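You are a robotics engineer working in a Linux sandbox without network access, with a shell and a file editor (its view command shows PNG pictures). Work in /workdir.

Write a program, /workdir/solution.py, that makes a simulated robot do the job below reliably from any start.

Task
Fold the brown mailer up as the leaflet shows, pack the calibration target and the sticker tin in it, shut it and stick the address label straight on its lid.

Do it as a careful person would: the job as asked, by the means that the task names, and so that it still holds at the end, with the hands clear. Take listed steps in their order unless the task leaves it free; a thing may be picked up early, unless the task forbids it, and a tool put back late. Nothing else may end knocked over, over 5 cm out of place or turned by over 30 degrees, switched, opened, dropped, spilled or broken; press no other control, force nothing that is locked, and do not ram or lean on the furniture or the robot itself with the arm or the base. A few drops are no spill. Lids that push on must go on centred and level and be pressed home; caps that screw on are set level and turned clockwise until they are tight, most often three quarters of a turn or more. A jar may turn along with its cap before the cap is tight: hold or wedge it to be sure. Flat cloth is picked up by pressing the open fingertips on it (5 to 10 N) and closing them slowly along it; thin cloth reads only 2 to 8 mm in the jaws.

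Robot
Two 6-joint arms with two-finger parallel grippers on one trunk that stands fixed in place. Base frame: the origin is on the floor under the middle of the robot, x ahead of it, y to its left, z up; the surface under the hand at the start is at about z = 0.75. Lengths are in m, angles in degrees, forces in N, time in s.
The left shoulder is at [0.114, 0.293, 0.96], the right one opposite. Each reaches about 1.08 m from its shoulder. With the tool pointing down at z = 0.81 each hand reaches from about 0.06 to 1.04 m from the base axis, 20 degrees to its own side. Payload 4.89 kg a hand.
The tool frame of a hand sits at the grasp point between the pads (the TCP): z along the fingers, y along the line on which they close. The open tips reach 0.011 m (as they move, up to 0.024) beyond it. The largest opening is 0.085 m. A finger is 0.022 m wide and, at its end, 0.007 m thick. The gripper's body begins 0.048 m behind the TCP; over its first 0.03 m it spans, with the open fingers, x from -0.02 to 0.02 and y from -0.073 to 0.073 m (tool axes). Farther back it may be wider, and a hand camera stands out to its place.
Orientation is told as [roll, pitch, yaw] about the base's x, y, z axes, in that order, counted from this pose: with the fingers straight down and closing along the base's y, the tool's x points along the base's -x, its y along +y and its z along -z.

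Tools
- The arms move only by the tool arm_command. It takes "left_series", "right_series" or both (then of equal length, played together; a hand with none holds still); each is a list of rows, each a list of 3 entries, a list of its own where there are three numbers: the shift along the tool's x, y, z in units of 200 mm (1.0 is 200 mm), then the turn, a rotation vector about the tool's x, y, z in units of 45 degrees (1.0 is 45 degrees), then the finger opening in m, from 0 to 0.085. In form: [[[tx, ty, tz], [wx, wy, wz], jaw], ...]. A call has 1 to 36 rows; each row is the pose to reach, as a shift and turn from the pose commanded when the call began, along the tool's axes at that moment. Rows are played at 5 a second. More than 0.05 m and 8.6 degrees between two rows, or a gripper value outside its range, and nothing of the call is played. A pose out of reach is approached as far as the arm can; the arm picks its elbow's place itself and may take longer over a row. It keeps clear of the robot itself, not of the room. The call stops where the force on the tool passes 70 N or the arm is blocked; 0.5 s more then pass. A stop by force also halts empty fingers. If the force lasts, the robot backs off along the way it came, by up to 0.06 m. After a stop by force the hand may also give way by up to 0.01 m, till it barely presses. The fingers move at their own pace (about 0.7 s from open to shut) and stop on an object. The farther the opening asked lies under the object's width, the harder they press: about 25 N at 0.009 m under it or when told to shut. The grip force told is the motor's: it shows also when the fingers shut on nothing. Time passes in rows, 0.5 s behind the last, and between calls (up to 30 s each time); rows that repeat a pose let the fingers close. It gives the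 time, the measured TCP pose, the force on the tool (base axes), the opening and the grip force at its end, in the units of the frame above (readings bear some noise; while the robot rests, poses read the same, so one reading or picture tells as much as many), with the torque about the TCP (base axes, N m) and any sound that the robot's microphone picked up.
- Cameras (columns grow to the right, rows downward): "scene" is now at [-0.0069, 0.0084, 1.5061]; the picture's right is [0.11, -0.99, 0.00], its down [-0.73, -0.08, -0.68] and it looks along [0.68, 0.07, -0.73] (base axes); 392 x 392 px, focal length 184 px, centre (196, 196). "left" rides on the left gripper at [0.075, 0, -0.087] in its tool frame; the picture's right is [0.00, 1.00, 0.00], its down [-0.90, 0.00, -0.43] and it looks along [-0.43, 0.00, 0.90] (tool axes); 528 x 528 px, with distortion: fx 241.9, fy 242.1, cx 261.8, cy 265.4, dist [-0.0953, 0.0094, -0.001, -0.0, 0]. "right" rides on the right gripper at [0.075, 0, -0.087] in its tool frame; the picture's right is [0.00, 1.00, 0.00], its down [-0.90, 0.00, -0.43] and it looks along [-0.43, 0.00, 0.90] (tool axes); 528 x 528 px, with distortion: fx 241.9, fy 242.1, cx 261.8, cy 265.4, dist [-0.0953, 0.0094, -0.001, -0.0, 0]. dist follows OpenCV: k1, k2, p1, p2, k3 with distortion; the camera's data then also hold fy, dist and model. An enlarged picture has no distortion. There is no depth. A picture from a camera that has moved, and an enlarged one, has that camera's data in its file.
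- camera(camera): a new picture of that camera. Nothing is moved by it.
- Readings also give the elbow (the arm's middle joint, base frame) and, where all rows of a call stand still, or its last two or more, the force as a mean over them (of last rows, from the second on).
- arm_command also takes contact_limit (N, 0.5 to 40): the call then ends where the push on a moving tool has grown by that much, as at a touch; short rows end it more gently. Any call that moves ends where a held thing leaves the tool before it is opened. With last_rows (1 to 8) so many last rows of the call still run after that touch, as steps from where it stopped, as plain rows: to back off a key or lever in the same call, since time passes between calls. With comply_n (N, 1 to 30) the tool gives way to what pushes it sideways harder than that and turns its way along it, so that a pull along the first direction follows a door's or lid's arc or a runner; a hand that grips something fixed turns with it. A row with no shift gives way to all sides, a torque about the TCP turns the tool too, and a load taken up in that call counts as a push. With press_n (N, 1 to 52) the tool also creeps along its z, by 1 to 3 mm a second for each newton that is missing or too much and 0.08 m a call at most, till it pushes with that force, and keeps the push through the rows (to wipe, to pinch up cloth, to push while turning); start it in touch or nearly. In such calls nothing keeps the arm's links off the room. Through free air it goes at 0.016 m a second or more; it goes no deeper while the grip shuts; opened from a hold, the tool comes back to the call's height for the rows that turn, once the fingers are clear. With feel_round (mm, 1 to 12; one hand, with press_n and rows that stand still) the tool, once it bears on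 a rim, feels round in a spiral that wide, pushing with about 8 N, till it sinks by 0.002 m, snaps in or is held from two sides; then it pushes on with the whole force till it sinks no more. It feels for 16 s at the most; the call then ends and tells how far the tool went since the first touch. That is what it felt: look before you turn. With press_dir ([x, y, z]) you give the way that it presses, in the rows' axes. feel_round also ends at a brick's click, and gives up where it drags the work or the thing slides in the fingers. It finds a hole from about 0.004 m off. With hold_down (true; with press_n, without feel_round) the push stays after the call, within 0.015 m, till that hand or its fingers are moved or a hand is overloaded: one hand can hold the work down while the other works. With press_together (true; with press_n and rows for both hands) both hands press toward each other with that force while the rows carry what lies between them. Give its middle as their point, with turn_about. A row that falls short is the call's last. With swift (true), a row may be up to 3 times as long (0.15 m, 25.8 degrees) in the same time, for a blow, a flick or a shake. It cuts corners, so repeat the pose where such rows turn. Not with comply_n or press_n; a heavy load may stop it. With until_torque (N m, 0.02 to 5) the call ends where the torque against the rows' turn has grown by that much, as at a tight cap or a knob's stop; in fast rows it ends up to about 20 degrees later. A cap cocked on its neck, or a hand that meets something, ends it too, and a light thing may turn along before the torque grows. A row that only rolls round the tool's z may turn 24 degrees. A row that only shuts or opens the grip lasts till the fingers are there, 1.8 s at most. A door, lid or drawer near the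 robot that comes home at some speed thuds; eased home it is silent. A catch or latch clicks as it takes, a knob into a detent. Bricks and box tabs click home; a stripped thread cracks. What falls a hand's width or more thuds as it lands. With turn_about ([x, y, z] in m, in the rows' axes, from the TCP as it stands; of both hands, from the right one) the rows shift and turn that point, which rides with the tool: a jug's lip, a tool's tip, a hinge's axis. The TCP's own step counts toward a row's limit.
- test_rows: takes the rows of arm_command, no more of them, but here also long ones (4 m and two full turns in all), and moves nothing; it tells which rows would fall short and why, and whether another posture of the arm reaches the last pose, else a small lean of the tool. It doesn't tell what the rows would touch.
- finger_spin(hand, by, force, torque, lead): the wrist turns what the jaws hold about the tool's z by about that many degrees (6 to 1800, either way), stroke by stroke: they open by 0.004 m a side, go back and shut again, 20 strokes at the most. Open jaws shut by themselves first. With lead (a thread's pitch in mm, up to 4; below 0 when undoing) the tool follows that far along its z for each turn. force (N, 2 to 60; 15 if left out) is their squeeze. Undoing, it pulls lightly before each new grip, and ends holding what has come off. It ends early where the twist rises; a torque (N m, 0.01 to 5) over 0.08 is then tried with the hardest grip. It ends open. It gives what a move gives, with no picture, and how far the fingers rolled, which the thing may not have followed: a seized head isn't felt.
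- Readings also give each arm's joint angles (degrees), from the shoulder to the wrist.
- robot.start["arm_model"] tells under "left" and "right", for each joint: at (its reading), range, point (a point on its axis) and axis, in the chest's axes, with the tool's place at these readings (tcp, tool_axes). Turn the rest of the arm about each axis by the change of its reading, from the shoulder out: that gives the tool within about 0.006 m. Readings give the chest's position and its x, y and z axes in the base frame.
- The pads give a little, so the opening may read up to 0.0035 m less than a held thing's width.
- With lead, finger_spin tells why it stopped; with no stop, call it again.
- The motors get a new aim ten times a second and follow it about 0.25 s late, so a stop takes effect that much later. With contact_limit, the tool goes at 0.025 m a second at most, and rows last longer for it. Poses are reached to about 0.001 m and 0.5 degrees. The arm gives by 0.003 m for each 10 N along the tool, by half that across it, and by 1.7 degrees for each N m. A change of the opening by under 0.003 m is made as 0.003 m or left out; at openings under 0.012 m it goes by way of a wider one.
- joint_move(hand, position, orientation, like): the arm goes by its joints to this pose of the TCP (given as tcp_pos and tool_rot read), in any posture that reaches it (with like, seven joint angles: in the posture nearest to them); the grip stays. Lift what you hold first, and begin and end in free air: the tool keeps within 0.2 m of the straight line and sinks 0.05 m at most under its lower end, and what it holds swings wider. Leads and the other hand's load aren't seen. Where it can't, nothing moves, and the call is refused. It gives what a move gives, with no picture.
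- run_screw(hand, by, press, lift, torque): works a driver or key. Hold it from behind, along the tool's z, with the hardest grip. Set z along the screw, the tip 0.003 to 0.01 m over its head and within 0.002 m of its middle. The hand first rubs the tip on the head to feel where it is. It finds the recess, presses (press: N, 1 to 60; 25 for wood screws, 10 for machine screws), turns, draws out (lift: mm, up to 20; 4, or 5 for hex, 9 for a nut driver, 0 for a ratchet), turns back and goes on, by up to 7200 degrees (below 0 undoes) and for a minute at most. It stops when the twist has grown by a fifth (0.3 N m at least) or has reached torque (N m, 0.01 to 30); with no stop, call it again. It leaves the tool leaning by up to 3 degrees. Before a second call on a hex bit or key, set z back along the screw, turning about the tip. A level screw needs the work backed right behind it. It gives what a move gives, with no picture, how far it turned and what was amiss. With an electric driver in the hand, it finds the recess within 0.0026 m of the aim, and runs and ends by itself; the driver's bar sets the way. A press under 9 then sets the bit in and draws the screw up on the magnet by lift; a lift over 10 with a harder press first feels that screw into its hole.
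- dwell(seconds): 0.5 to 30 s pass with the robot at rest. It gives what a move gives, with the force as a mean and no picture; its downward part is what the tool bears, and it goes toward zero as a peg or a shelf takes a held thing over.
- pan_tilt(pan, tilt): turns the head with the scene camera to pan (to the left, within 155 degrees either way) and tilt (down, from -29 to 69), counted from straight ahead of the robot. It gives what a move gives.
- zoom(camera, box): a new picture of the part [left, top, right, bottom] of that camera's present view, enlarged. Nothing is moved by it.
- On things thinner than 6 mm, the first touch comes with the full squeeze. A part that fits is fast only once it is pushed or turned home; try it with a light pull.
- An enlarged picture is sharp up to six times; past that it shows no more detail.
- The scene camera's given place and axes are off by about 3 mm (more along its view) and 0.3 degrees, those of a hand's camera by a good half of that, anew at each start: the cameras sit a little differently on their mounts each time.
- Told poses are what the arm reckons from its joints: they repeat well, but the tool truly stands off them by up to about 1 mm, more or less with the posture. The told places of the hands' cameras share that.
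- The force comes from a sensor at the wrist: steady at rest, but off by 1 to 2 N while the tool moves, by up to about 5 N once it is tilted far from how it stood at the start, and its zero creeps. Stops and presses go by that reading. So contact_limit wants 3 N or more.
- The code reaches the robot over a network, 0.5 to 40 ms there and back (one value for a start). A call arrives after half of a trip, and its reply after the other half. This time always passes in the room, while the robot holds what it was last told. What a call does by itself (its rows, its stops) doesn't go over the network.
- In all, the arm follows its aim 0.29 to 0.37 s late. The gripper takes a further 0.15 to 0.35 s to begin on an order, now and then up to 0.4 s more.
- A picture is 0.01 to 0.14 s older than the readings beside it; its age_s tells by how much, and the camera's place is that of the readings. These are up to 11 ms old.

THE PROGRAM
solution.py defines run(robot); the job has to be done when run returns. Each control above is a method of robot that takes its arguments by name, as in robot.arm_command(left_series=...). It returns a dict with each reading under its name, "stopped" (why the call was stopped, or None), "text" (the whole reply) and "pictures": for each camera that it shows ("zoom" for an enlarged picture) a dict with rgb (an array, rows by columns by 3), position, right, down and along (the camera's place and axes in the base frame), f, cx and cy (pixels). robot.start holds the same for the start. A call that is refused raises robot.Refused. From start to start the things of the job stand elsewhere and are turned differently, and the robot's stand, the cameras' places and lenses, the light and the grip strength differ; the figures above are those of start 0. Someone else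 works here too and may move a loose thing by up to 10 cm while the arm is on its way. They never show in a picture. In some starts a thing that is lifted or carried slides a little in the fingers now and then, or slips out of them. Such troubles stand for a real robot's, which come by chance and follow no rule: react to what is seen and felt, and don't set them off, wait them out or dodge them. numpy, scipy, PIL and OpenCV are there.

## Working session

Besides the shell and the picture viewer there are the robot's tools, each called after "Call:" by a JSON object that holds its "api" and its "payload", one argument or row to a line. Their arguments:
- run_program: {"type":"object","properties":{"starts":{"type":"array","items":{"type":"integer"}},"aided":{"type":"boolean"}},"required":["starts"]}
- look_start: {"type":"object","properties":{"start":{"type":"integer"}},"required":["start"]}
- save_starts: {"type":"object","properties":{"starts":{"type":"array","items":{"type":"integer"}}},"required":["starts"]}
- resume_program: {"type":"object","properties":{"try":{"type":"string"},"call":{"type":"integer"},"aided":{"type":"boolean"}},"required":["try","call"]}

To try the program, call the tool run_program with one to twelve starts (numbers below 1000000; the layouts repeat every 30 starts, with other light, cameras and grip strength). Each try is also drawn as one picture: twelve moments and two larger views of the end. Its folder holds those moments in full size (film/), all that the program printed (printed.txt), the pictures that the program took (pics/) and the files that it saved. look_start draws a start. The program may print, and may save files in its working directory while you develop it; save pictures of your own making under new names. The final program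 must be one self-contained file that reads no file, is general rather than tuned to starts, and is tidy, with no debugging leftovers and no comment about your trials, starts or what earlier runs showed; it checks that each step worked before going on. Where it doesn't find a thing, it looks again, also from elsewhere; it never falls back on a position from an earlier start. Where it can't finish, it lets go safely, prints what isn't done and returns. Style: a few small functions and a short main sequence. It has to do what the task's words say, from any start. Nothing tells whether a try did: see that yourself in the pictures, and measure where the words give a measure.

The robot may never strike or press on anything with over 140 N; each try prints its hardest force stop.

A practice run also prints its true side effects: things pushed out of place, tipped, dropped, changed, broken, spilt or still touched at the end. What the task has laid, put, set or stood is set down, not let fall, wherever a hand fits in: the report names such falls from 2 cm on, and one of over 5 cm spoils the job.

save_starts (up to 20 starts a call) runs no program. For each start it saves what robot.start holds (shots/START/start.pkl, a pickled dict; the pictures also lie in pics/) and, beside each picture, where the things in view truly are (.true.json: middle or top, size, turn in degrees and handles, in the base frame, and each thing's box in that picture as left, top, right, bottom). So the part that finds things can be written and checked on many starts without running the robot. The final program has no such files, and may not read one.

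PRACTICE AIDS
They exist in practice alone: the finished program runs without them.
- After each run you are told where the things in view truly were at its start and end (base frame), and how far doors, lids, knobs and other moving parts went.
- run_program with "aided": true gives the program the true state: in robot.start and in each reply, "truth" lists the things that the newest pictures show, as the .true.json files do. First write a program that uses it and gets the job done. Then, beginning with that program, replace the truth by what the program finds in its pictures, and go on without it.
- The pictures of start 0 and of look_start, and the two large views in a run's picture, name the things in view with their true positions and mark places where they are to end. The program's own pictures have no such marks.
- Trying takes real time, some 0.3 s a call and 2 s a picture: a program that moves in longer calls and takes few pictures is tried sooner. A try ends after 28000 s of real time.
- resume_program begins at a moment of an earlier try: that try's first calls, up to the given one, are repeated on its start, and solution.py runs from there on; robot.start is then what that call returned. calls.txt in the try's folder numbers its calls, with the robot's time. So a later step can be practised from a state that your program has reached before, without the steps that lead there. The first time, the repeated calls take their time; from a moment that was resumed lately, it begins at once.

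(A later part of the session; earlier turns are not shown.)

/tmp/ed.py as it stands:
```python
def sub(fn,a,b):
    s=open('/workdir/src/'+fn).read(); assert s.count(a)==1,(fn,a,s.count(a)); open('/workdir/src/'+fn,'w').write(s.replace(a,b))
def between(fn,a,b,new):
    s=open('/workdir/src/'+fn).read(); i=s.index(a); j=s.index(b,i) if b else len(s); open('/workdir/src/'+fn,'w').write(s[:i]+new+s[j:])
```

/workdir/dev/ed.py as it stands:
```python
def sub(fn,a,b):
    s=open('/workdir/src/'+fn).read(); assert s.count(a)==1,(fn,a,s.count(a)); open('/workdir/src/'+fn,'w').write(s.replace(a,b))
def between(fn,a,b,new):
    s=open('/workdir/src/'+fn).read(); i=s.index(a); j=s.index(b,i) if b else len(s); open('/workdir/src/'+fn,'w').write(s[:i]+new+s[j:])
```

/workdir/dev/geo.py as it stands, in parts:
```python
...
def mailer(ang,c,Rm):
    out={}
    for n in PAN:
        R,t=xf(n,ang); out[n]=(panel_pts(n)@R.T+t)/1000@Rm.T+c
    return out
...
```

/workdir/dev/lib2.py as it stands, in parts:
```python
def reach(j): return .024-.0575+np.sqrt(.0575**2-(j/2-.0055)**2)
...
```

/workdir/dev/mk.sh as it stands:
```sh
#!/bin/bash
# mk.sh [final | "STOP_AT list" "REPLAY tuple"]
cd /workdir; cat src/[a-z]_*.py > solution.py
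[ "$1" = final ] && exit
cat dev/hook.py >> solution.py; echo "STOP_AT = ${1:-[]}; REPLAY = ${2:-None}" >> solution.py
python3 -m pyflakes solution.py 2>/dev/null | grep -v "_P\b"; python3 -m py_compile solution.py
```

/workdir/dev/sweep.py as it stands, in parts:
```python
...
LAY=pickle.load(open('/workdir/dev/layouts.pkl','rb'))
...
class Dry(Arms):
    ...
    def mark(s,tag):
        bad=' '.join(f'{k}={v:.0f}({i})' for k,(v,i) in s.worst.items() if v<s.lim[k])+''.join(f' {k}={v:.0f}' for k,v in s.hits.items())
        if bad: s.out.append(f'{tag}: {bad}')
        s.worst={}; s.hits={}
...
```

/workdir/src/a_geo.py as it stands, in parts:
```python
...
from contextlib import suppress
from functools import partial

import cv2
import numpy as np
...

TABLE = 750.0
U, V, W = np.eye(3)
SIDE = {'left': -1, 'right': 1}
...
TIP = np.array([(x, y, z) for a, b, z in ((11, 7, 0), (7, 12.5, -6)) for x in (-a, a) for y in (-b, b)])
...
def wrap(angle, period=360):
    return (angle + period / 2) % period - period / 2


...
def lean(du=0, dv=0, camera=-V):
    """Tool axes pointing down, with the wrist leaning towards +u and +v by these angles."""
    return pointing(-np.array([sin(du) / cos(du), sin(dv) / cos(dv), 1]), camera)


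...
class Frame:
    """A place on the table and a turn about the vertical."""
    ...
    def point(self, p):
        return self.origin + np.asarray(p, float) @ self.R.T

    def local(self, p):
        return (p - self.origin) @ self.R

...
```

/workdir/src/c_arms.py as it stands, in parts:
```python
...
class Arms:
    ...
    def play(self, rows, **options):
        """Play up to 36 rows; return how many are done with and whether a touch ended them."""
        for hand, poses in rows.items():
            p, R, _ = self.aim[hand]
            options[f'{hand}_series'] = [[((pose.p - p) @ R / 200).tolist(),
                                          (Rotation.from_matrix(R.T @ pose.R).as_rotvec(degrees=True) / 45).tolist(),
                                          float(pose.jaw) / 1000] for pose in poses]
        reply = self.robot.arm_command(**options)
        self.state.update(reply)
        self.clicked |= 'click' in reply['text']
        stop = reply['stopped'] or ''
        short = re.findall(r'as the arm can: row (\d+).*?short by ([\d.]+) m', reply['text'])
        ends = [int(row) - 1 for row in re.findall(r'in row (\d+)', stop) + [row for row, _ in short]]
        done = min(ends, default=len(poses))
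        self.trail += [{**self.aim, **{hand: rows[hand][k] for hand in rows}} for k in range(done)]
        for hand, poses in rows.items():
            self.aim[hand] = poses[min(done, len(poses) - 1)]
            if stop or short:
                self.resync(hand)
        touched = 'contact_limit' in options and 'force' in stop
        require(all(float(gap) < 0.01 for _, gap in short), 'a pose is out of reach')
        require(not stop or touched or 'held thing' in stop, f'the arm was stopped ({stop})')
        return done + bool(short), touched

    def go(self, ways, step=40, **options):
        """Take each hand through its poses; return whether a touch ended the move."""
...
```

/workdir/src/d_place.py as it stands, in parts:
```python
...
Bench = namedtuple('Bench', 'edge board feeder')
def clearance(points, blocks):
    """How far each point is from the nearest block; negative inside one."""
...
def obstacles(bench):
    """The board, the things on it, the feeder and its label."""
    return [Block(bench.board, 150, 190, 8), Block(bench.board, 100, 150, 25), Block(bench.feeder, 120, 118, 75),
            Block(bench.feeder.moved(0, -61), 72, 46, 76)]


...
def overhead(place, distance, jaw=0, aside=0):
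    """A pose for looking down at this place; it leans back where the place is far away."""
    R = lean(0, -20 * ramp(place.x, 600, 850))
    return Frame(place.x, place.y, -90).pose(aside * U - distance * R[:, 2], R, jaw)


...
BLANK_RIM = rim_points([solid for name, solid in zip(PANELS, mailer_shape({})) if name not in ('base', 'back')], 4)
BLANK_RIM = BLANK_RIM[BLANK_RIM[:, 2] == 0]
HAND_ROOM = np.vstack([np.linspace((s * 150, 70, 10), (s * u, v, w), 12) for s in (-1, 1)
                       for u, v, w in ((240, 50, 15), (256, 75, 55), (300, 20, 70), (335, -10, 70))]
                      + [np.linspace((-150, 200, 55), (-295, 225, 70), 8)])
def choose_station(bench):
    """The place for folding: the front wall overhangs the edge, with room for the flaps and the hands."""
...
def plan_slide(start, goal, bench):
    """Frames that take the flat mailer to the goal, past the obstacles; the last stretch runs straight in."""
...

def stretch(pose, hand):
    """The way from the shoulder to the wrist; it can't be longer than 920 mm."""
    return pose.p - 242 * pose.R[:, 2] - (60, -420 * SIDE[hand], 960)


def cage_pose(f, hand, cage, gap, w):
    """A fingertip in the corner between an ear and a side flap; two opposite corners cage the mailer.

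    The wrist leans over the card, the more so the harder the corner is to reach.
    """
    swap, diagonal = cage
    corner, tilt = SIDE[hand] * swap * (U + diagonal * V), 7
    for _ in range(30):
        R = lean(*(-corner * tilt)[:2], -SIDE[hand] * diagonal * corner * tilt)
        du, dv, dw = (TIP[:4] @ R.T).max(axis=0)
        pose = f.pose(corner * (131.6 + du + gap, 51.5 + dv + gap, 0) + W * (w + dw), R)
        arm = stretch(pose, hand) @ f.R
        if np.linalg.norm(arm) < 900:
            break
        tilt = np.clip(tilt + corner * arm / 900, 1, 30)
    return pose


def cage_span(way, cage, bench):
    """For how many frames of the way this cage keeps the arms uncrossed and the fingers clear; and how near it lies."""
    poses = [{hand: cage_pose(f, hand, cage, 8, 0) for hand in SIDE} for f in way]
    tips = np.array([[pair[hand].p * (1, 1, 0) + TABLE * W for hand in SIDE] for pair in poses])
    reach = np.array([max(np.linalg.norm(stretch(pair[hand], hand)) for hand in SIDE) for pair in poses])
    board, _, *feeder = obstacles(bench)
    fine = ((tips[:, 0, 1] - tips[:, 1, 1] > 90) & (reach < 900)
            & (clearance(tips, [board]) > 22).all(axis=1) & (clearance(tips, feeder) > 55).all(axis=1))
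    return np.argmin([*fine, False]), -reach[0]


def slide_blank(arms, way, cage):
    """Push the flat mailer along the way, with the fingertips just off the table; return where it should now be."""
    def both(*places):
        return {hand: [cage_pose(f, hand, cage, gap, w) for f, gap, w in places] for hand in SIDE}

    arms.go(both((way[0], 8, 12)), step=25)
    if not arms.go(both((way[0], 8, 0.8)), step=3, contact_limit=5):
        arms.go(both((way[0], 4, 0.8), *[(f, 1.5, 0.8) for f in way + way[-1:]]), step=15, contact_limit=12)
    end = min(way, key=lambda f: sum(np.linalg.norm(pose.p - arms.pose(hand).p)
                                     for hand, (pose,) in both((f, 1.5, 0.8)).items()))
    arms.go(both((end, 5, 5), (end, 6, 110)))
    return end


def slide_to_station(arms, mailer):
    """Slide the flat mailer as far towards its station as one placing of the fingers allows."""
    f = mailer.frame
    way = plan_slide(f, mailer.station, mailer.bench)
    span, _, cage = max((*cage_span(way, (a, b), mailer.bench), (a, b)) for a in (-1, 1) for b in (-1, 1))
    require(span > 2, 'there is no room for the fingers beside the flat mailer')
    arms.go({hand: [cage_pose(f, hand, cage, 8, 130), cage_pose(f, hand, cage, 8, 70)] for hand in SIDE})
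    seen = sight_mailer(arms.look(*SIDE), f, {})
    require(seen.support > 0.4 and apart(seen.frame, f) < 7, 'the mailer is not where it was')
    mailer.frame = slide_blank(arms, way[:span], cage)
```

```bash
cd /workdir && python3 - <<'E'
import sys; sys.path.insert(0,'dev')
from ed import *
sub('c_arms.py',r"""r'as the arm can: row (\d+).*?short by ([\d.]+) m', reply['text'])""",r"""r'as the arm can: row (\d+).*?short by ([\d.]+) m and ([\d.]+) deg', reply['text'])""")
sub('c_arms.py',"[row for row, _ in short]","[row for row, *_ in short]")
sub('c_arms.py',"all(float(gap) < 0.01 for _, gap in short)","all(float(gap) < 0.01 and float(angle) < 2 for _, gap, angle in short)")
between('d_place.py','def stretch(pose, hand):','def slide_blank','''def stretch(pose, hand):
    """The way from the shoulder to the wrist."""
    return pose.p - 242 * pose.R[:, 2] - (60, -420 * SIDE[hand], 960)


def within_reach(pose, hand):
    """Whether the arm is long enough for this upright pose, and its wrist rolls that far."""
    arm = stretch(pose, hand)
    yaw, bearing = (np.degrees(np.arctan2(y, x)) for x, y, _ in (-pose.R[:, 0], arm))
    return np.linalg.norm(arm) < REACH and max(abs(yaw), abs(yaw - bearing)) < 168


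def cage_pose(f, hand, cage, gap, w):
    """A fingertip in the corner between an ear and a side flap; two opposite corners cage the mailer.

    The wrist leans over the card, the more so the harder the corner is to reach.
    """
    swap, diagonal, camera = cage
    corner, tilt = SIDE[hand] * swap * (U + diagonal * V), 7
    for _ in range(30):
        R = lean(*(-corner * tilt)[:2], -SIDE[hand] * diagonal * camera * corner * tilt)
        du, dv, dw = (TIP[:4] @ R.T).max(axis=0)
        pose = f.pose(corner * (131.6 + du + gap, 51.5 + dv + gap, 0) + W * (w + dw), R)
        arm = stretch(pose, hand) @ f.R
        if np.linalg.norm(arm) < REACH:
            break
        tilt = np.clip(tilt + corner * arm / REACH, 1, 30)
    return pose


def cage_span(way, cage, bench):
    """For how many frames of the way this cage keeps the arms uncrossed and the fingers clear; and how near it lies."""
    pairs = [[cage_pose(f, hand, cage, 8, 0) for hand in SIDE] for f in way]
    tips = np.array([[pose.p * (1, 1, 0) + TABLE * W for pose in pair] for pair in pairs])
    board, _, *feeder = obstacles(bench)
    fine = ((tips[:, 0, 1] - tips[:, 1, 1] > 90) & [all(map(within_reach, pair, SIDE)) for pair in pairs]
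            & (clearance(tips, [board]) > 22).all(axis=1) & (clearance(tips, feeder) > 55).all(axis=1))
    return np.argmin([*fine, False]), -round(max(map(np.linalg.norm, map(stretch, pairs[0], SIDE))))


''')
sub('d_place.py',"max((*cage_span(way, (a, b), mailer.bench), (a, b)) for a in (-1, 1) for b in (-1, 1))","max((*cage_span(way, cage, mailer.bench), cage) for cage in product((-1, 1), repeat=3))")
sub('a_geo.py','from functools import partial\n','from functools import partial\nfrom itertools import product\n')
sub('a_geo.py','TABLE = 750.0\n','TABLE, REACH = 750.0, 900.0\n')
E
cat > dev/sw_rand.py <<'E'
"""offline: whole sliding phase for real and random layouts"""
import os; os.environ['OMP_NUM_THREADS']=os.environ['OPENBLAS_NUM_THREADS']='1'
import sys; sys.path.insert(0,"/workdir/dev")
import sweep
from sweep import *
from multiprocessing import Pool
def bench_of(d): return Bench(Frame(d['edge'],0,-90),Frame(*d['board']),Frame(*d['feeder']))
def room(d): return clearance(Frame(*d['mailer']).point(BLANK_RIM),obstacles(bench_of(d))).min()
def layout(s):
    if s<30: return LAY[s]
    r=np.random.default_rng(s)
    for _ in range(5000):
        e=r.choice([390,440,440,490,490,490,490,540,540,590]); y0=r.uniform(-100,90)
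        d=dict(edge=e,mailer=(e+r.uniform(115,230),y0+r.uniform(-40,150),r.uniform(-130,-50) if s%3==0 else r.uniform(-180,180)),board=(e+r.uniform(119,310),y0+r.uniform(340,440),r.uniform(-180,180)),feeder=(e+r.uniform(136,245),y0-r.uniform(220,360),r.uniform(-130,-50)))
        rim=Frame(*d['mailer']).point(BLANK_RIM)
        if room(d)>12 and rim[:,0].min()>e and d['board'][0]<850 and d['feeder'][0]<800: return d
def one(s):
    d=layout(s); b=bench_of(d); st=choose_station(b); f=Frame(*d['mailer']); a=Dry(d['edge'],b.feeder,b.board); out=[]
    a.go({h:[overhead(f,240,aside=k*150)] for h,k in SIDE.items()}); a.worst={}; ok=False; rimgap=99
    for it in range(5):
        way=plan_slide(f,st,b)
        span,_,cage=max((*cage_span(way,c,b),c) for c in product((-1,1),repeat=3)); out.append(f'{span}/{len(way)}{"".join("+-"[c<0] for c in cage)}')
        if span<3: break
        rimgap=min(rimgap,clearance(np.array([w.point(BLANK_RIM) for w in way[:span]]),obstacles(b)).min())
        a.go({h:[cage_pose(f,h,cage,8,130),cage_pose(f,h,cage,8,70)] for h in SIDE}); f=slide_blank(a,way[:span],cage)
        a.go({h:[overhead(f,240,aside=k*150)] for h,k in SIDE.items()}); a.mark(str(it))
        u,v,_=st.local(f.origin)
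        if abs(u)<15 and -8<v<20 and abs(wrap(f.yaw-st.yaw))<7: ok=True; break
    sroom=clearance(st.point(np.vstack([BLANK_RIM,HAND_ROOM])),obstacles(b)).min()
    return ok and not a.out and rimgap>3 and sroom>3,f'{s} e{d["edge"]} m{np.round(d["mailer"]).astype(int).tolist()} room {room(d):.0f} rim {rimgap:.0f} st y{st.y:.0f} room {sroom:.0f} {"ok" if ok else "STUCK"} {" ".join(out)} {a.out}'
if __name__=='__main__':
    a,b=int(sys.argv[1]),int(sys.argv[2]); n=0
    for good,o in Pool().imap(one,range(a,b)):
        n+=good
        if not good or len(sys.argv)>3: print(o,flush=True)
    print('good',n,'of',b-a)
E
nproc; time timeout 300 python3 dev/sw_rand.py 0 30 all
```

```text
2
0 e490 m[668, 173, -119] room 25 rim 25 st y60 room 51 ok 25/25+-+ []
1 e440 m[668, 19, 0] room 69 rim 34 st y105 room 25 ok 26/33+-- 11/11+-+ []
2 e540 m[719, -59, -121] room 1 rim 1 st y-40 room 26 ok 21/21+-+ []
3 e490 m[606, 56, -73] room 36 rim 36 st y60 room 39 ok 14/14+-+ []
4 e490 m[635, 80, -104] room 41 rim 41 st y60 room 34 ok 18/18+-+ []
5 e540 m[658, 45, -155] room 49 rim 14 st y60 room 35 ok 26/26+++ []
6 e440 m[564, -32, -101] room 74 rim 34 st y30 room 25 ok 17/17+++ []
7 e490 m[701, 184, -173] room 65 rim 65 st y60 room 57 ok 31/31++- []
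8 e490 m[626, -17, -66] room 60 rim 60 st y60 room 41 ok 19/19+-+ []
9 e440 m[556, 105, -85] room 69 rim 69 st y60 room 55 ok 16/16+-+ []
10 e590 m[723, -86, -124] room 14 rim 14 st y-60 room 7 ok 17/17+++ []
11 e390 m[554, 1, -53] room 32 rim 14 st y80 room 27 ok 22/22+++ []
12 e440 m[640, 171, -131] room 98 rim 72 st y70 room 25 ok 26/26+++ []
13 e440 m[609, 66, -160] room 95 rim 61 st y60 room 43 ok 28/28+++ []
14 e540 m[686, 135, 45] room 51 rim 14 st y185 room 27 ok 18/46-+- 32/32+-+ []
15 e540 m[694, -27, -117] room 61 rim 28 st y0 room 20 ok 19/19+++ []
16 e490 m[708, -11, 177] room 8 rim 8 st y60 room 43 ok 34/34++- []
17 e490 m[626, 21, -65] room 48 rim 48 st y60 room 41 ok 17/17+-+ []
18 e540 m[744, 84, -59] room 29 rim 15 st y80 room 25 ok 23/23+-+ []
19 e490 m[670, 88, -61] room 37 rim 37 st y60 room 45 ok 21/21+-+ []
20 e490 m[640, 104, -103] room 30 rim 30 st y60 room 45 ok 19/19+-+ []
21 e490 m[676, 43, -95] room 34 rim 33 st y60 room 29 ok 22/22+-+ []
22 e490 m[689, 46, -119] room 2 rim 2 st y60 room 36 ok 23/23+++ []
23 e440 m[628, -14, -63] room 45 rim 40 st y5 room 26 ok 22/22+-+ []
24 e440 m[625, -131, -126] room 56 rim 15 st y5 room 28 ok 27/27+++ []
25 e390 m[579, 69, -112] room 51 rim 51 st y95 room 29 ok 22/22+++ []
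26 e490 m[641, 86, -78] room 27 rim 27 st y60 room 43 ok 18/18+-+ []
27 e490 m[697, 73, -9] room 21 rim 18 st y60 room 51 ok 31/31+-+ []
28 e540 m[686, -6, -127] room 78 rim 34 st y0 room 18 ok 18/18+++ []
29 e590 m[783, 161, 153] room 68 rim 30 st y60 room 34 ok 11/41--- 31/31+++ []
good 28 of 30
real	0m17.611s
user	0m22.603s
sys	0m0.243s
```

```bash
cd /workdir && cat > /tmp/t.py <<'E'
import sys; sys.path.insert(0,'/workdir/dev')
from sw_rand import *
for s in (1,7,16,27,13,5):
    d=LAY[s]; b=bench_of(d); st=choose_station(b); f=Frame(*d['mailer']); way=plan_slide(f,st,b)
    for c in product((1,),(-1,1),(1,-1)):
        sp=cage_span(way,c,b); o=[]
        for g in (way[0],way[-1]):
            for h in SIDE:
                po=cage_pose(g,h,c,8,0); arm=stretch(po,h); yaw,be=(np.degrees(np.arctan2(y,x)) for x,y,_ in (-po.R[:,0],arm)); o.append((round(yaw),round(yaw-be)))
        print(s,c,sp,o)
E
timeout 100 python3 /tmp/t.py; time timeout 400 python3 dev/sw_rand.py 30 330
```

```text
1 (1, -1, 1) (np.int64(0), -832) [(135, 171), (135, 106), (45, 69), (45, -3)]
1 (1, -1, -1) (np.int64(26), -832) [(-45, -9), (-45, -74), (-135, -111), (-135, -183)]
1 (1, 1, 1) (np.int64(0), -873) [(45, 87), (45, 12), (-45, -17), (-45, -88)]
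1 (1, 1, -1) (np.int64(0), -873) [(-135, -93), (-135, -168), (135, 163), (135, 92)]
7 (1, -1, 1) (np.int64(0), -816) [(-38, -19), (-38, -89), (45, 71), (45, 4)]
7 (1, -1, -1) (np.int64(0), -816) [(142, 161), (142, 91), (-135, -109), (-135, -176)]
7 (1, 1, 1) (np.int64(0), -779) [(-128, -114), (-128, -174), (-45, -15), (-45, -81)]
7 (1, 1, -1) (np.int64(31), -779) [(52, 66), (52, 6), (135, 165), (135, 99)]
16 (1, -1, 1) (np.int64(0), -899) [(-47, -15), (-48, -89), (45, 71), (45, 4)]
16 (1, -1, -1) (np.int64(0), -899) [(133, 165), (132, 91), (-135, -109), (-135, -176)]
16 (1, 1, 1) (np.int64(0), -868) [(-138, -111), (-138, -174), (-45, -15), (-45, -81)]
16 (1, 1, -1) (np.int64(34), -868) [(42, 69), (42, 6), (135, 165), (135, 99)]
27 (1, -1, 1) (np.int64(31), -868) [(126, 155), (126, 96), (45, 71), (45, 4)]
27 (1, -1, -1) (np.int64(26), -868) [(-54, -25), (-54, -84), (-135, -109), (-135, -176)]
27 (1, 1, 1) (np.int64(0), -898) [(36, 72), (35, 1), (-45, -15), (-45, -81)]
27 (1, 1, -1) (np.int64(0), -898) [(-144, -108), (-145, -179), (135, 165), (135, 99)]
13 (1, -1, 1) (np.int64(0), -763) [(-25, 2), (-25, -74), (45, 74), (45, 0)]
13 (1, -1, -1) (np.int64(0), -763) [(155, 182), (155, 106), (-135, -106), (-135, -180)]
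13 (1, 1, 1) (np.int64(28), -706) [(-115, -92), (-115, -157), (-45, -11), (-45, -84)]
13 (1, 1, -1) (np.int64(26), -706) [(65, 88), (65, 23), (135, 169), (135, 96)]
5 (1, -1, 1) (np.int64(0), -810) [(-20, 6), (-20, -64), (45, 69), (45, 7)]
5 (1, -1, -1) (np.int64(0), -810) [(160, 186), (160, 116), (-135, -111), (-135, -173)]
5 (1, 1, 1) (np.int64(26), -750) [(-110, -87), (-110, -147), (-45, -17), (-45, -79)]
5 (1, 1, -1) (np.int64(26), -750) [(70, 93), (70, 33), (135, 163), (135, 101)]
41 e490 m[719, 26, 24] room 30 rim 99 st y130 room 28 STUCK 0/40-++ []
121 e440 m[650, 27, 34] room 13 rim 13 st y60 room 30 STUCK 14/43-+- 6/31+-- 1/25+-+ []
193 e440 m[651, 16, -176] room 27 rim 2 st y0 room 9 ok 28/32++- 9/9+++ []
251 e390 m[617, 51, 5] room 38 rim 25 st y60 room 31 STUCK 15/35+-- 1/23+-+ []
good 296 of 300
real	2m24.407s
user	3m51.581s
sys	0m1.523s
```

```bash
cd /workdir && dev/mk.sh && awk 'length>120' src/*.py; grep -c "too many calls" solution.py
```

```text
1
```

Call:
{"api": "run_program", "payload": {
  "starts": [29,89,91,67,76,74],
  "aided": true
}}

```text
start 29: the program ran to its end; ended at 571 s after 294 calls; force stops 0; side effects: none; picture: runs/072_start29/film.png
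truly, at the start (base frame, m): brown mailer middle [0.783, 0.161, 0.751], turned 153.0 degrees; calibration target middle [0.876, 0.398, 0.766], turned 69.0 degrees; brown mailer inside top [0.781, 0.157, 0.753], turned 153.0 degrees; sticker tin middle [0.799, 0.435, 0.766], turned 57.0 degrees; address label middle [0.739, -0.262, 0.825], turned -69.0 degrees; brown mailer tuck flap middle [0.675, -0.047, 0.751], turned to -0.0 degrees (shut 90.0, open 0.0); brown mailer right lid wing middle [0.622, 0.064, 0.751], turned to 0.0 degrees (shut 90.0, open 0.0); brown mailer lid middle [0.709, 0.019, 0.751], turned to -0.0 degrees (shut 90.0, open 0.0); label feeder middle [0.796, -0.241, 0.787], turned -69.0 degrees; brown mailer right front ear middle [0.724, 0.28, 0.751], turned to -0.0 degrees (shut 90.0, open 0.0); kitting board middle [0.842, 0.414, 0.754], turned 64.0 degrees; brown mailer right inner wall middle [0.622, 0.244, 0.751], turned to -0.0 degrees (shut 90.0, open 0.0); brown mailer left lid wing middle [0.796, -0.026, 0.751], turned to 0.0 degrees (shut 90.0, open 0.0); brown mailer right wall top middle [0.65, 0.23, 0.751], turned to -0.0 degrees (shut 90.0, open 0.0); brown mailer right outer wall middle [0.678, 0.215, 0.751], turned to -0.0 degrees (shut 90.0, open 0.0); brown mailer right back ear middle [0.651, 0.14, 0.751], turned to 0.0 degrees (shut 90.0, open 0.0)
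truly, at the end (base frame, m): address label middle [0.663, 0.04, 0.809], turned -90.0 degrees; brown mailer left wall top middle [0.662, 0.146, 0.81], turned to 87.9 degrees (shut 90.0, open 0.0); brown mailer right wall top middle [0.661, -0.024, 0.81], turned to 84.4 degrees (shut 90.0, open 0.0); brown mailer left lid wing middle [0.663, 0.135, 0.786], turned to 96.6 degrees (shut 90.0, open 0.0); brown mailer right lid wing middle [0.662, -0.014, 0.786], turned to 96.1 degrees (shut 90.0, open 0.0); brown mailer left outer wall middle [0.662, 0.149, 0.781], turned to 89.5 degrees (shut 90.0, open 0.0); brown mailer left inner wall middle [0.662, 0.142, 0.782], turned to 91.4 degrees (shut 90.0, open 0.0); brown mailer right outer wall middle [0.661, -0.028, 0.781], turned to 89.5 degrees (shut 90.0, open 0.0); brown mailer right inner wall middle [0.661, -0.021, 0.782], turned to 94.9 degrees (shut 90.0, open 0.0); brown mailer lid middle [0.662, 0.061, 0.807], turned to 91.5 degrees (shut 90.0, open 0.0); brown mailer front wall middle [0.609, 0.061, 0.78], turned to 89.3 degrees (shut 90.0, open 0.0); brown mailer tuck flap middle [0.612, 0.061, 0.779], turned to 88.0 degrees (shut 90.0, open 0.0); brown mailer back wall middle [0.712, 0.061, 0.781], turned to 91.1 degrees (shut 90.0, open 0.0); label feeder middle [0.796, -0.241, 0.787], turned -69.0 degrees; kitting board middle [0.842, 0.414, 0.754], turned 64.0 degrees
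truly, parts that move: brown mailer tuck flap turns from 90 (shut) to 0 (open) degrees: -0 at the start, -0.1 to 105.4 on the way, 88 at the end; brown mailer right lid wing turns from 90 (shut) to 0 (open) degrees: 0 at the start, 0 to 168.2 on the way, 96.1 at the end; brown mailer lid turns from 90 (shut) to 0 (open) degrees: -0 at the start, -0.4 to 91.5 on the way, 91.5 at the end; brown mailer right front ear turns from 90 (shut) to 0 (open) degrees: -0 at the start, -11.3 to 109.6 on the way, 89.4 at the end; brown mailer right inner wall turns from 90 (shut) to 0 (open) degrees: -0 at the start, -0 to 110.2 on the way, 94.9 at the end; brown mailer left lid wing turns from 90 (shut) to 0 (open) degrees: 0 at the start, 0 to 168.9 on the way, 96.6 at the end; brown mailer right wall top turns from 90 (shut) to 0 (open) degrees: -0 at the start, -0.8 to 88.8 on the way, 84.4 at the end; brown mailer right outer wall turns from 90 (shut) to 0 (open) degrees: -0 at the start, -0 to 90.4 on the way, 89.5 at the end

start 89: the program ran to its end; ended at 570 s after 296 calls; force stops 0; side effects: none; picture: runs/072_start89/film.png
truly, at the start (base frame, m): brown mailer middle [0.783, 0.161, 0.751], turned 153.0 degrees; calibration target middle [0.876, 0.398, 0.766], turned 69.0 degrees; brown mailer inside top [0.781, 0.157, 0.753], turned 153.0 degrees; sticker tin middle [0.798, 0.436, 0.766], turned 57.0 degrees; address label middle [0.74, -0.262, 0.825], turned -69.0 degrees; brown mailer tuck flap middle [0.675, -0.047, 0.751], turned to -0.0 degrees (shut 90.0, open 0.0); brown mailer right inner wall middle [0.622, 0.244, 0.751], turned to -0.0 degrees (shut 90.0, open 0.0); brown mailer right front ear middle [0.724, 0.281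, 0.751], turned to -0.0 degrees (shut 90.0, open 0.0); brown mailer right lid wing middle [0.622, 0.064, 0.751], turned to 0.0 degrees (shut 90.0, open 0.0); brown mailer right wall top middle [0.65, 0.23, 0.751], turned to -0.0 degrees (shut 90.0, open 0.0); brown mailer right outer wall middle [0.678, 0.215, 0.751], turned to -0.0 degrees (shut 90.0, open 0.0); brown mailer lid middle [0.709, 0.019, 0.751], turned to -0.0 degrees (shut 90.0, open 0.0); brown mailer right back ear middle [0.651, 0.14, 0.751], turned to 0.0 degrees (shut 90.0, open 0.0); kitting board middle [0.842, 0.415, 0.754], turned 64.0 degrees; brown mailer back wall middle [0.746, 0.089, 0.751], turned to -0.0 degrees (shut 90.0, open 0.0); brown mailer left lid wing middle [0.796, -0.026, 0.751], turned to 0.0 degrees (shut 90.0, open 0.0)
truly, at the end (base frame, m): address label middle [0.66, 0.039, 0.809], turned -90.0 degrees; brown mailer right wall top middle [0.658, -0.026, 0.81], turned to 87.2 degrees (shut 90.0, open 0.0); brown mailer left wall top middle [0.661, 0.145, 0.81], turned to 85.7 degrees (shut 90.0, open 0.0); brown mailer right lid wing middle [0.659, -0.016, 0.786], turned to 95.4 degrees (shut 90.0, open 0.0); brown mailer left lid wing middle [0.662, 0.134, 0.786], turned to 96.0 degrees (shut 90.0, open 0.0); brown mailer right outer wall middle [0.658, -0.029, 0.781], turned to 89.5 degrees (shut 90.0, open 0.0); brown mailer right inner wall middle [0.658, -0.022, 0.782], turned to 92.1 degrees (shut 90.0, open 0.0); brown mailer left outer wall middle [0.661, 0.148, 0.781], turned to 89.5 degrees (shut 90.0, open 0.0); brown mailer left inner wall middle [0.661, 0.141, 0.782], turned to 93.6 degrees (shut 90.0, open 0.0); brown mailer lid middle [0.66, 0.059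, 0.807], turned to 91.5 degrees (shut 90.0, open 0.0); brown mailer front wall middle [0.608, 0.06, 0.78], turned to 89.3 degrees (shut 90.0, open 0.0); brown mailer tuck flap middle [0.611, 0.06, 0.779], turned to 88.0 degrees (shut 90.0, open 0.0); brown mailer back wall middle [0.71, 0.058, 0.781], turned to 91.2 degrees (shut 90.0, open 0.0); label feeder middle [0.797, -0.24, 0.787], turned -69.0 degrees; kitting board middle [0.842, 0.415, 0.754], turned 64.0 degrees
truly, parts that move: brown mailer tuck flap turns from 90 (shut) to 0 (open) degrees: -0 at the start, -0 to 106.3 on the way, 88 at the end; brown mailer right inner wall turns from 90 (shut) to 0 (open) degrees: -0 at the start, -0 to 109.5 on the way, 92.1 at the end; brown mailer right front ear turns from 90 (shut) to 0 (open) degrees: -0 at the start, -12.6 to 115.9 on the way, 89.4 at the end; brown mailer right lid wing turns from 90 (shut) to 0 (open) degrees: 0 at the start, 0 to 167 on the way, 95.4 at the end; brown mailer right wall top turns from 90 (shut) to 0 (open) degrees: -0 at the start, -0.9 to 97.3 on the way, 87.2 at the end; brown mailer right outer wall turns from 90 (shut) to 0 (open) degrees: -0 at the start, -0 to 90.4 on the way, 89.5 at the end; brown mailer lid turns from 90 (shut) to 0 (open) degrees: -0 at the start, -0.3 to 91.5 on the way, 91.5 at the end; brown mailer right back ear turns from 90 (shut) to 0 (open) degrees: 0 at the start, -35.8 to 134.8 on the way, 89.4 at the end

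start 91: the program ran to its end; ended at 561 s after 296 calls; force stops 0; side effects: none; picture: runs/072_start91/film.png
truly, at the start (base frame, m): brown mailer middle [0.668, 0.019, 0.751], turned 0.0 degrees; calibration target middle [0.604, 0.434, 0.766], turned 81.0 degrees; brown mailer inside top [0.668, 0.023, 0.753], turned 0.0 degrees; sticker tin middle [0.52, 0.454, 0.766], turned 69.0 degrees; address label middle [0.548, -0.218, 0.825], turned -100.0 degrees; label feeder middle [0.608, -0.229, 0.787], turned -100.0 degrees; brown mailer front wall middle [0.668, -0.061, 0.751], turned to 0.0 degrees (shut 90.0, open 0.0); brown mailer left front ear middle [0.56, -0.06, 0.751], turned to -0.0 degrees (shut 90.0, open 0.0); brown mailer right front ear middle [0.775, -0.061, 0.751], turned to -0.0 degrees (shut 90.0, open 0.0); kitting board middle [0.567, 0.443, 0.754], turned 76.0 degrees; brown mailer left outer wall middle [0.55, 0.019, 0.751], turned to -0.0 degrees (shut 90.0, open 0.0); brown mailer right outer wall middle [0.785, 0.018, 0.751], turned to -0.0 degrees (shut 90.0, open 0.0); brown mailer left wall top middle [0.518, 0.02, 0.751], turned to -0.0 degrees (shut 90.0, open 0.0); brown mailer right wall top middle [0.818, 0.018, 0.751], turned to -0.0 degrees (shut 90.0, open 0.0); brown mailer back wall middle [0.668, 0.1, 0.751], turned to -0.0 degrees (shut 90.0, open 0.0); brown mailer left inner wall middle [0.487, 0.02, 0.751], turned to -0.0 degrees (shut 90.0, open 0.0)
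truly, at the end (base frame, m): address label middle [0.516, 0.09, 0.809], turned -91.0 degrees; brown mailer left wall top middle [0.516, 0.195, 0.81], turned to 82.5 degrees (shut 90.0, open 0.0); brown mailer right wall top middle [0.514, 0.024, 0.81], turned to 88.2 degrees (shut 90.0, open 0.0); brown mailer right lid wing middle [0.515, 0.035, 0.786], turned to 97.2 degrees (shut 90.0, open 0.0); brown mailer left lid wing middle [0.517, 0.184, 0.786], turned to 96.9 degrees (shut 90.0, open 0.0); brown mailer right outer wall middle [0.514, 0.021, 0.781], turned to 89.5 degrees (shut 90.0, open 0.0); brown mailer left outer wall middle [0.516, 0.198, 0.781], turned to 89.6 degrees (shut 90.0, open 0.0); brown mailer left inner wall middle [0.516, 0.191, 0.782], turned to 96.7 degrees (shut 90.0, open 0.0); brown mailer right inner wall middle [0.514, 0.028, 0.782], turned to 91.1 degrees (shut 90.0, open 0.0); brown mailer lid middle [0.515, 0.11, 0.807], turned to 91.5 degrees (shut 90.0, open 0.0); brown mailer back wall middle [0.566, 0.109, 0.781], turned to 91.2 degrees (shut 90.0, open 0.0); brown mailer front wall middle [0.463, 0.11, 0.78], turned to 89.3 degrees (shut 90.0, open 0.0); brown mailer tuck flap middle [0.466, 0.11, 0.779], turned to 88.0 degrees (shut 90.0, open 0.0); label feeder middle [0.608, -0.229, 0.787], turned -100.0 degrees; kitting board middle [0.567, 0.443, 0.754], turned 76.0 degrees
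truly, parts that move: brown mailer front wall turns from 90 (shut) to 0 (open) degrees: 0 at the start, 0 to 141.4 on the way, 89.3 at the end; brown mailer left front ear turns from 90 (shut) to 0 (open) degrees: -0 at the start, -13.7 to 112.5 on the way, 89.4 at the end; brown mailer right front ear turns from 90 (shut) to 0 (open) degrees: -0 at the start, -13.7 to 111.9 on the way, 89.4 at the end; brown mailer left outer wall turns from 90 (shut) to 0 (open) degrees: -0 at the start, -0 to 90.4 on the way, 89.6 at the end; brown mailer right outer wall turns from 90 (shut) to 0 (open) degrees: -0 at the start, -0 to 90.4 on the way, 89.5 at the end; brown mailer left wall top turns from 90 (shut) to 0 (open) degrees: -0 at the start, -0 to 98.1 on the way, 82.5 at the end; brown mailer right wall top turns from 90 (shut) to 0 (open) degrees: -0 at the start, -0.8 to 90.2 on the way, 88.2 at the end; brown mailer back wall turns from 90 (shut) to 0 (open) degrees: -0 at the start, -0 to 148.8 on the way, 91.2 at the end

start 67: the program ran to its end; ended at 588 s after 308 calls; force stops 0; side effects: none; picture: runs/072_start67/film.png
truly, at the start (base frame, m): brown mailer middle [0.701, 0.184, 0.751], turned -173.0 degrees; calibration target middle [0.773, 0.46, 0.766], turned -38.0 degrees; brown mailer inside top [0.702, 0.18, 0.753], turned -173.0 degrees; sticker tin middle [0.832, 0.523, 0.766], turned -50.0 degrees; address label middle [0.655, -0.248, 0.825], turned -107.0 degrees; brown mailer right lid wing middle [0.624, 0.013, 0.751], turned to 0.0 degrees (shut 90.0, open 0.0); brown mailer tuck flap middle [0.731, -0.049, 0.751], turned to -0.0 degrees (shut 90.0, open 0.0); label feeder middle [0.713, -0.266, 0.787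], turned -107.0 degrees; brown mailer lid middle [0.721, 0.026, 0.751], turned to -0.0 degrees (shut 90.0, open 0.0); brown mailer right back ear middle [0.605, 0.092, 0.751], turned to 0.0 degrees (shut 90.0, open 0.0); brown mailer back wall middle [0.711, 0.104, 0.751], turned to -0.0 degrees (shut 90.0, open 0.0); brown mailer left lid wing middle [0.819, 0.038, 0.751], turned to 0.0 degrees (shut 90.0, open 0.0); brown mailer right front ear middle [0.585, 0.249, 0.751], turned to -0.0 degrees (shut 90.0, open 0.0); brown mailer right wall top middle [0.552, 0.165, 0.751], turned to -0.0 degrees (shut 90.0, open 0.0); brown mailer right outer wall middle [0.584, 0.169, 0.751], turned to -0.0 degrees (shut 90.0, open 0.0); brown mailer right inner wall middle [0.521, 0.161, 0.751], turned to -0.0 degrees (shut 90.0, open 0.0)
truly, at the end (base frame, m): address label middle [0.548, 0.041, 0.809], turned -93.0 degrees; brown mailer right wall top middle [0.548, -0.023, 0.81], turned to 85.4 degrees (shut 90.0, open 0.0); brown mailer left wall top middle [0.552, 0.147, 0.81], turned to 87.0 degrees (shut 90.0, open 0.0); brown mailer right lid wing middle [0.549, -0.012, 0.786], turned to 96.5 degrees (shut 90.0, open 0.0); brown mailer right outer wall middle [0.548, -0.026, 0.781], turned to 89.5 degrees (shut 90.0, open 0.0); brown mailer right inner wall middle [0.548, -0.019, 0.782], turned to 93.8 degrees (shut 90.0, open 0.0); brown mailer left lid wing middle [0.553, 0.137, 0.786], turned to 96.1 degrees (shut 90.0, open 0.0); brown mailer left outer wall middle [0.552, 0.151, 0.781], turned to 89.5 degrees (shut 90.0, open 0.0); brown mailer left inner wall middle [0.552, 0.144, 0.782], turned to 92.3 degrees (shut 90.0, open 0.0); brown mailer lid middle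 [0.55, 0.062, 0.807], turned to 91.5 degrees (shut 90.0, open 0.0); brown mailer back wall middle [0.601, 0.061, 0.781], turned to 91.2 degrees (shut 90.0, open 0.0); brown mailer front wall middle [0.498, 0.063, 0.78], turned to 89.3 degrees (shut 90.0, open 0.0); brown mailer tuck flap middle [0.501, 0.063, 0.779], turned to 88.0 degrees (shut 90.0, open 0.0); label feeder middle [0.713, -0.266, 0.787], turned -107.0 degrees
truly, parts that move: brown mailer right lid wing turns from 90 (shut) to 0 (open) degrees: 0 at the start, 0 to 169 on the way, 96.5 at the end; brown mailer tuck flap turns from 90 (shut) to 0 (open) degrees: -0 at the start, -0 to 105.3 on the way, 88 at the end; brown mailer lid turns from 90 (shut) to 0 (open) degrees: -0 at the start, -0.2 to 91.5 on the way, 91.5 at the end; brown mailer right back ear turns from 90 (shut) to 0 (open) degrees: 0 at the start, -27.8 to 115.3 on the way, 89.4 at the end; brown mailer back wall turns from 90 (shut) to 0 (open) degrees: -0 at the start, -0.4 to 148.3 on the way, 91.2 at the end; brown mailer left lid wing turns from 90 (shut) to 0 (open) degrees: 0 at the start, 0 to 168.2 on the way, 96.1 at the end; brown mailer right front ear turns from 90 (shut) to 0 (open) degrees: -0 at the start, -11.1 to 116.3 on the way, 89.4 at the end; brown mailer right wall top turns from 90 (shut) to 0 (open) degrees: -0 at the start, -0.9 to 90.4 on the way, 85.4 at the end

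start 76: the program ran to its end; ended at 623 s after 326 calls; force stops 0; side effects: none; picture: runs/072_start76/film.png
truly, at the start (base frame, m): brown mailer middle [0.708, -0.011, 0.751], turned 177.0 degrees; calibration target middle [0.685, 0.346, 0.766], turned 35.0 degrees; brown mailer inside top [0.707, -0.015, 0.753], turned 177.0 degrees; sticker tin middle [0.642, 0.421, 0.766], turned 23.0 degrees; address label middle [0.582, -0.338, 0.825], turned -90.0 degrees; kitting board middle [0.666, 0.379, 0.754], turned 30.0 degrees; brown mailer right lid wing middle [0.6, -0.165, 0.751], turned to 0.0 degrees (shut 90.0, open 0.0); label feeder middle [0.643, -0.338, 0.787], turned -90.0 degrees; brown mailer right back ear middle [0.596, -0.084, 0.751], turned to 0.0 degrees (shut 90.0, open 0.0); brown mailer tuck flap middle [0.694, -0.245, 0.751], turned to -0.0 degrees (shut 90.0, open 0.0); brown mailer lid middle [0.698, -0.17, 0.751], turned to -0.0 degrees (shut 90.0, open 0.0); brown mailer right inner wall middle [0.527, -0.001, 0.751], turned to -0.0 degrees (shut 90.0, open 0.0); brown mailer right wall top middle [0.558, -0.002, 0.751], turned to -0.0 degrees (shut 90.0, open 0.0); table scale tare button middle [0.794, 0.67, 0.769], slid to -0.0 (shut 0.0, open 0.002); brown mailer back wall middle [0.703, -0.092, 0.751], turned to -0.0 degrees (shut 90.0, open 0.0); brown mailer right outer wall middle [0.59, -0.004, 0.751], turned to -0.0 degrees (shut 90.0, open 0.0)
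truly, at the end (base frame, m): address label middle [0.56, 0.042, 0.809], turned -90.0 degrees; brown mailer right wall top middle [0.559, -0.024, 0.81], turned to 85.4 degrees (shut 90.0, open 0.0); brown mailer left wall top middle [0.56, 0.146, 0.81], turned to 85.6 degrees (shut 90.0, open 0.0); brown mailer right lid wing middle [0.56, -0.014, 0.786], turned to 95.4 degrees (shut 90.0, open 0.0); brown mailer left lid wing middle [0.561, 0.136, 0.786], turned to 95.8 degrees (shut 90.0, open 0.0); brown mailer right outer wall middle [0.559, -0.028, 0.781], turned to 89.5 degrees (shut 90.0, open 0.0); brown mailer right inner wall middle [0.559, -0.02, 0.782], turned to 93.9 degrees (shut 90.0, open 0.0); brown mailer left outer wall middle [0.56, 0.149, 0.781], turned to 89.5 degrees (shut 90.0, open 0.0); brown mailer left inner wall middle [0.56, 0.142, 0.782], turned to 93.7 degrees (shut 90.0, open 0.0); brown mailer lid middle [0.56, 0.061, 0.807], turned to 91.5 degrees (shut 90.0, open 0.0); brown mailer back wall middle [0.61, 0.06, 0.781], turned to 91.2 degrees (shut 90.0, open 0.0); brown mailer front wall middle [0.508, 0.061, 0.78], turned to 89.3 degrees (shut 90.0, open 0.0); brown mailer tuck flap middle [0.511, 0.061, 0.779], turned to 88.0 degrees (shut 90.0, open 0.0); kitting board middle [0.666, 0.379, 0.754], turned 30.0 degrees; label feeder middle [0.643, -0.338, 0.787], turned -90.0 degrees
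truly, parts that move: brown mailer right lid wing turns from 90 (shut) to 0 (open) degrees: 0 at the start, 0 to 167.3 on the way, 95.4 at the end; brown mailer right back ear turns from 90 (shut) to 0 (open) degrees: 0 at the start, -27.8 to 114.7 on the way, 89.4 at the end; brown mailer tuck flap turns from 90 (shut) to 0 (open) degrees: -0 at the start, -0.2 to 105.9 on the way, 88 at the end; brown mailer lid turns from 90 (shut) to 0 (open) degrees: -0 at the start, -0.5 to 91.5 on the way, 91.5 at the end; brown mailer right inner wall turns from 90 (shut) to 0 (open) degrees: -0 at the start, -0.1 to 109.4 on the way, 93.9 at the end; brown mailer right wall top turns from 90 (shut) to 0 (open) degrees: -0 at the start, -0.8 to 89.7 on the way, 85.4 at the end; table scale tare button slides from 0 (shut) to 2 (open) mm: -0 at the start, -0 to -0 on the way, -0 at the end; brown mailer back wall turns from 90 (shut) to 0 (open) degrees: -0 at the start, -0.2 to 148.2 on the way, 91.2 at the end

start 74: the program ran to its end; ended at 570 s after 295 calls; force stops 0; side effects: none; picture: runs/072_start74/film.png
truly, at the start (base frame, m): brown mailer middle [0.686, 0.135, 0.751], turned 45.0 degrees; calibration target middle [0.798, 0.499, 0.766], turned -175.0 degrees; brown mailer inside top [0.683, 0.138, 0.753], turned 45.0 degrees; sticker tin middle [0.798, 0.413, 0.766], turned 173.0 degrees; address label middle [0.624, -0.158, 0.825], turned -102.0 degrees; brown mailer left inner wall middle [0.558, 0.007, 0.751], turned to -0.0 degrees (shut 90.0, open 0.0); brown mailer left wall top middle [0.58, 0.029, 0.751], turned to -0.0 degrees (shut 90.0, open 0.0); label feeder middle [0.684, -0.17, 0.787], turned -102.0 degrees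; brown mailer left outer wall middle [0.603, 0.052, 0.751], turned to -0.0 degrees (shut 90.0, open 0.0); brown mailer left front ear middle [0.666, 0.003, 0.751], turned to -0.0 degrees (shut 90.0, open 0.0); brown mailer left back ear middle [0.554, 0.115, 0.751], turned to 0.0 degrees (shut 90.0, open 0.0); brown mailer tuck flap middle [0.519, 0.301, 0.751], turned to -0.0 degrees (shut 90.0, open 0.0); brown mailer front wall middle [0.742, 0.079, 0.751], turned to 0.0 degrees (shut 90.0, open 0.0); brown mailer left lid wing middle [0.503, 0.178, 0.751], turned to 0.0 degrees (shut 90.0, open 0.0); brown mailer back wall middle [0.628, 0.192, 0.751], turned to -0.0 degrees (shut 90.0, open 0.0); brown mailer lid middle [0.572, 0.248, 0.751], turned to -0.0 degrees (shut 90.0, open 0.0)
truly, at the end (base frame, m): address label middle [0.608, 0.164, 0.809], turned -89.0 degrees; brown mailer right wall top middle [0.609, 0.099, 0.81], turned to 86.9 degrees (shut 90.0, open 0.0); brown mailer left wall top middle [0.605, 0.269, 0.809], turned to 90.5 degrees (shut 90.0, open 0.0); brown mailer right lid wing middle [0.61, 0.109, 0.786], turned to 95.5 degrees (shut 90.0, open 0.0); brown mailer right outer wall middle [0.609, 0.095, 0.781], turned to 89.5 degrees (shut 90.0, open 0.0); brown mailer left lid wing middle [0.607, 0.259, 0.786], turned to 95.8 degrees (shut 90.0, open 0.0); brown mailer right inner wall middle [0.609, 0.102, 0.782], turned to 92.4 degrees (shut 90.0, open 0.0); brown mailer left outer wall middle [0.605, 0.272, 0.781], turned to 89.5 degrees (shut 90.0, open 0.0); brown mailer left inner wall middle [0.605, 0.265, 0.781], turned to 88.8 degrees (shut 90.0, open 0.0); brown mailer lid middle [0.607, 0.184, 0.807], turned to 91.5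 degrees (shut 90.0, open 0.0); brown mailer front wall middle [0.555, 0.183, 0.78], turned to 89.3 degrees (shut 90.0, open 0.0); brown mailer tuck flap middle [0.558, 0.183, 0.779], turned to 88.0 degrees (shut 90.0, open 0.0); brown mailer back wall middle [0.658, 0.185, 0.781], turned to 91.2 degrees (shut 90.0, open 0.0); label feeder middle [0.684, -0.17, 0.787], turned -102.0 degrees; kitting board middle [0.798, 0.461, 0.754], turned -180.0 degrees
truly, parts that move: brown mailer left inner wall turns from 90 (shut) to 0 (open) degrees: -0 at the start, -0 to 110 on the way, 88.8 at the end; brown mailer left wall top turns from 90 (shut) to 0 (open) degrees: -0 at the start, -0 to 98.2 on the way, 90.5 at the end; brown mailer left outer wall turns from 90 (shut) to 0 (open) degrees: -0 at the start, -0 to 90.4 on the way, 89.5 at the end; brown mailer left front ear turns from 90 (shut) to 0 (open) degrees: -0 at the start, -11.8 to 110.5 on the way, 89.4 at the end; brown mailer left back ear turns from 90 (shut) to 0 (open) degrees: 0 at the start, -27.9 to 113.6 on the way, 89.4 at the end; brown mailer tuck flap turns from 90 (shut) to 0 (open) degrees: -0 at the start, -0.1 to 108 on the way, 88 at the end; brown mailer front wall turns from 90 (shut) to 0 (open) degrees: 0 at the start, 0 to 140.5 on the way, 89.3 at the end; brown mailer left lid wing turns from 90 (shut) to 0 (open) degrees: 0 at the start, 0 to 167.6 on the way, 95.8 at the end
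```

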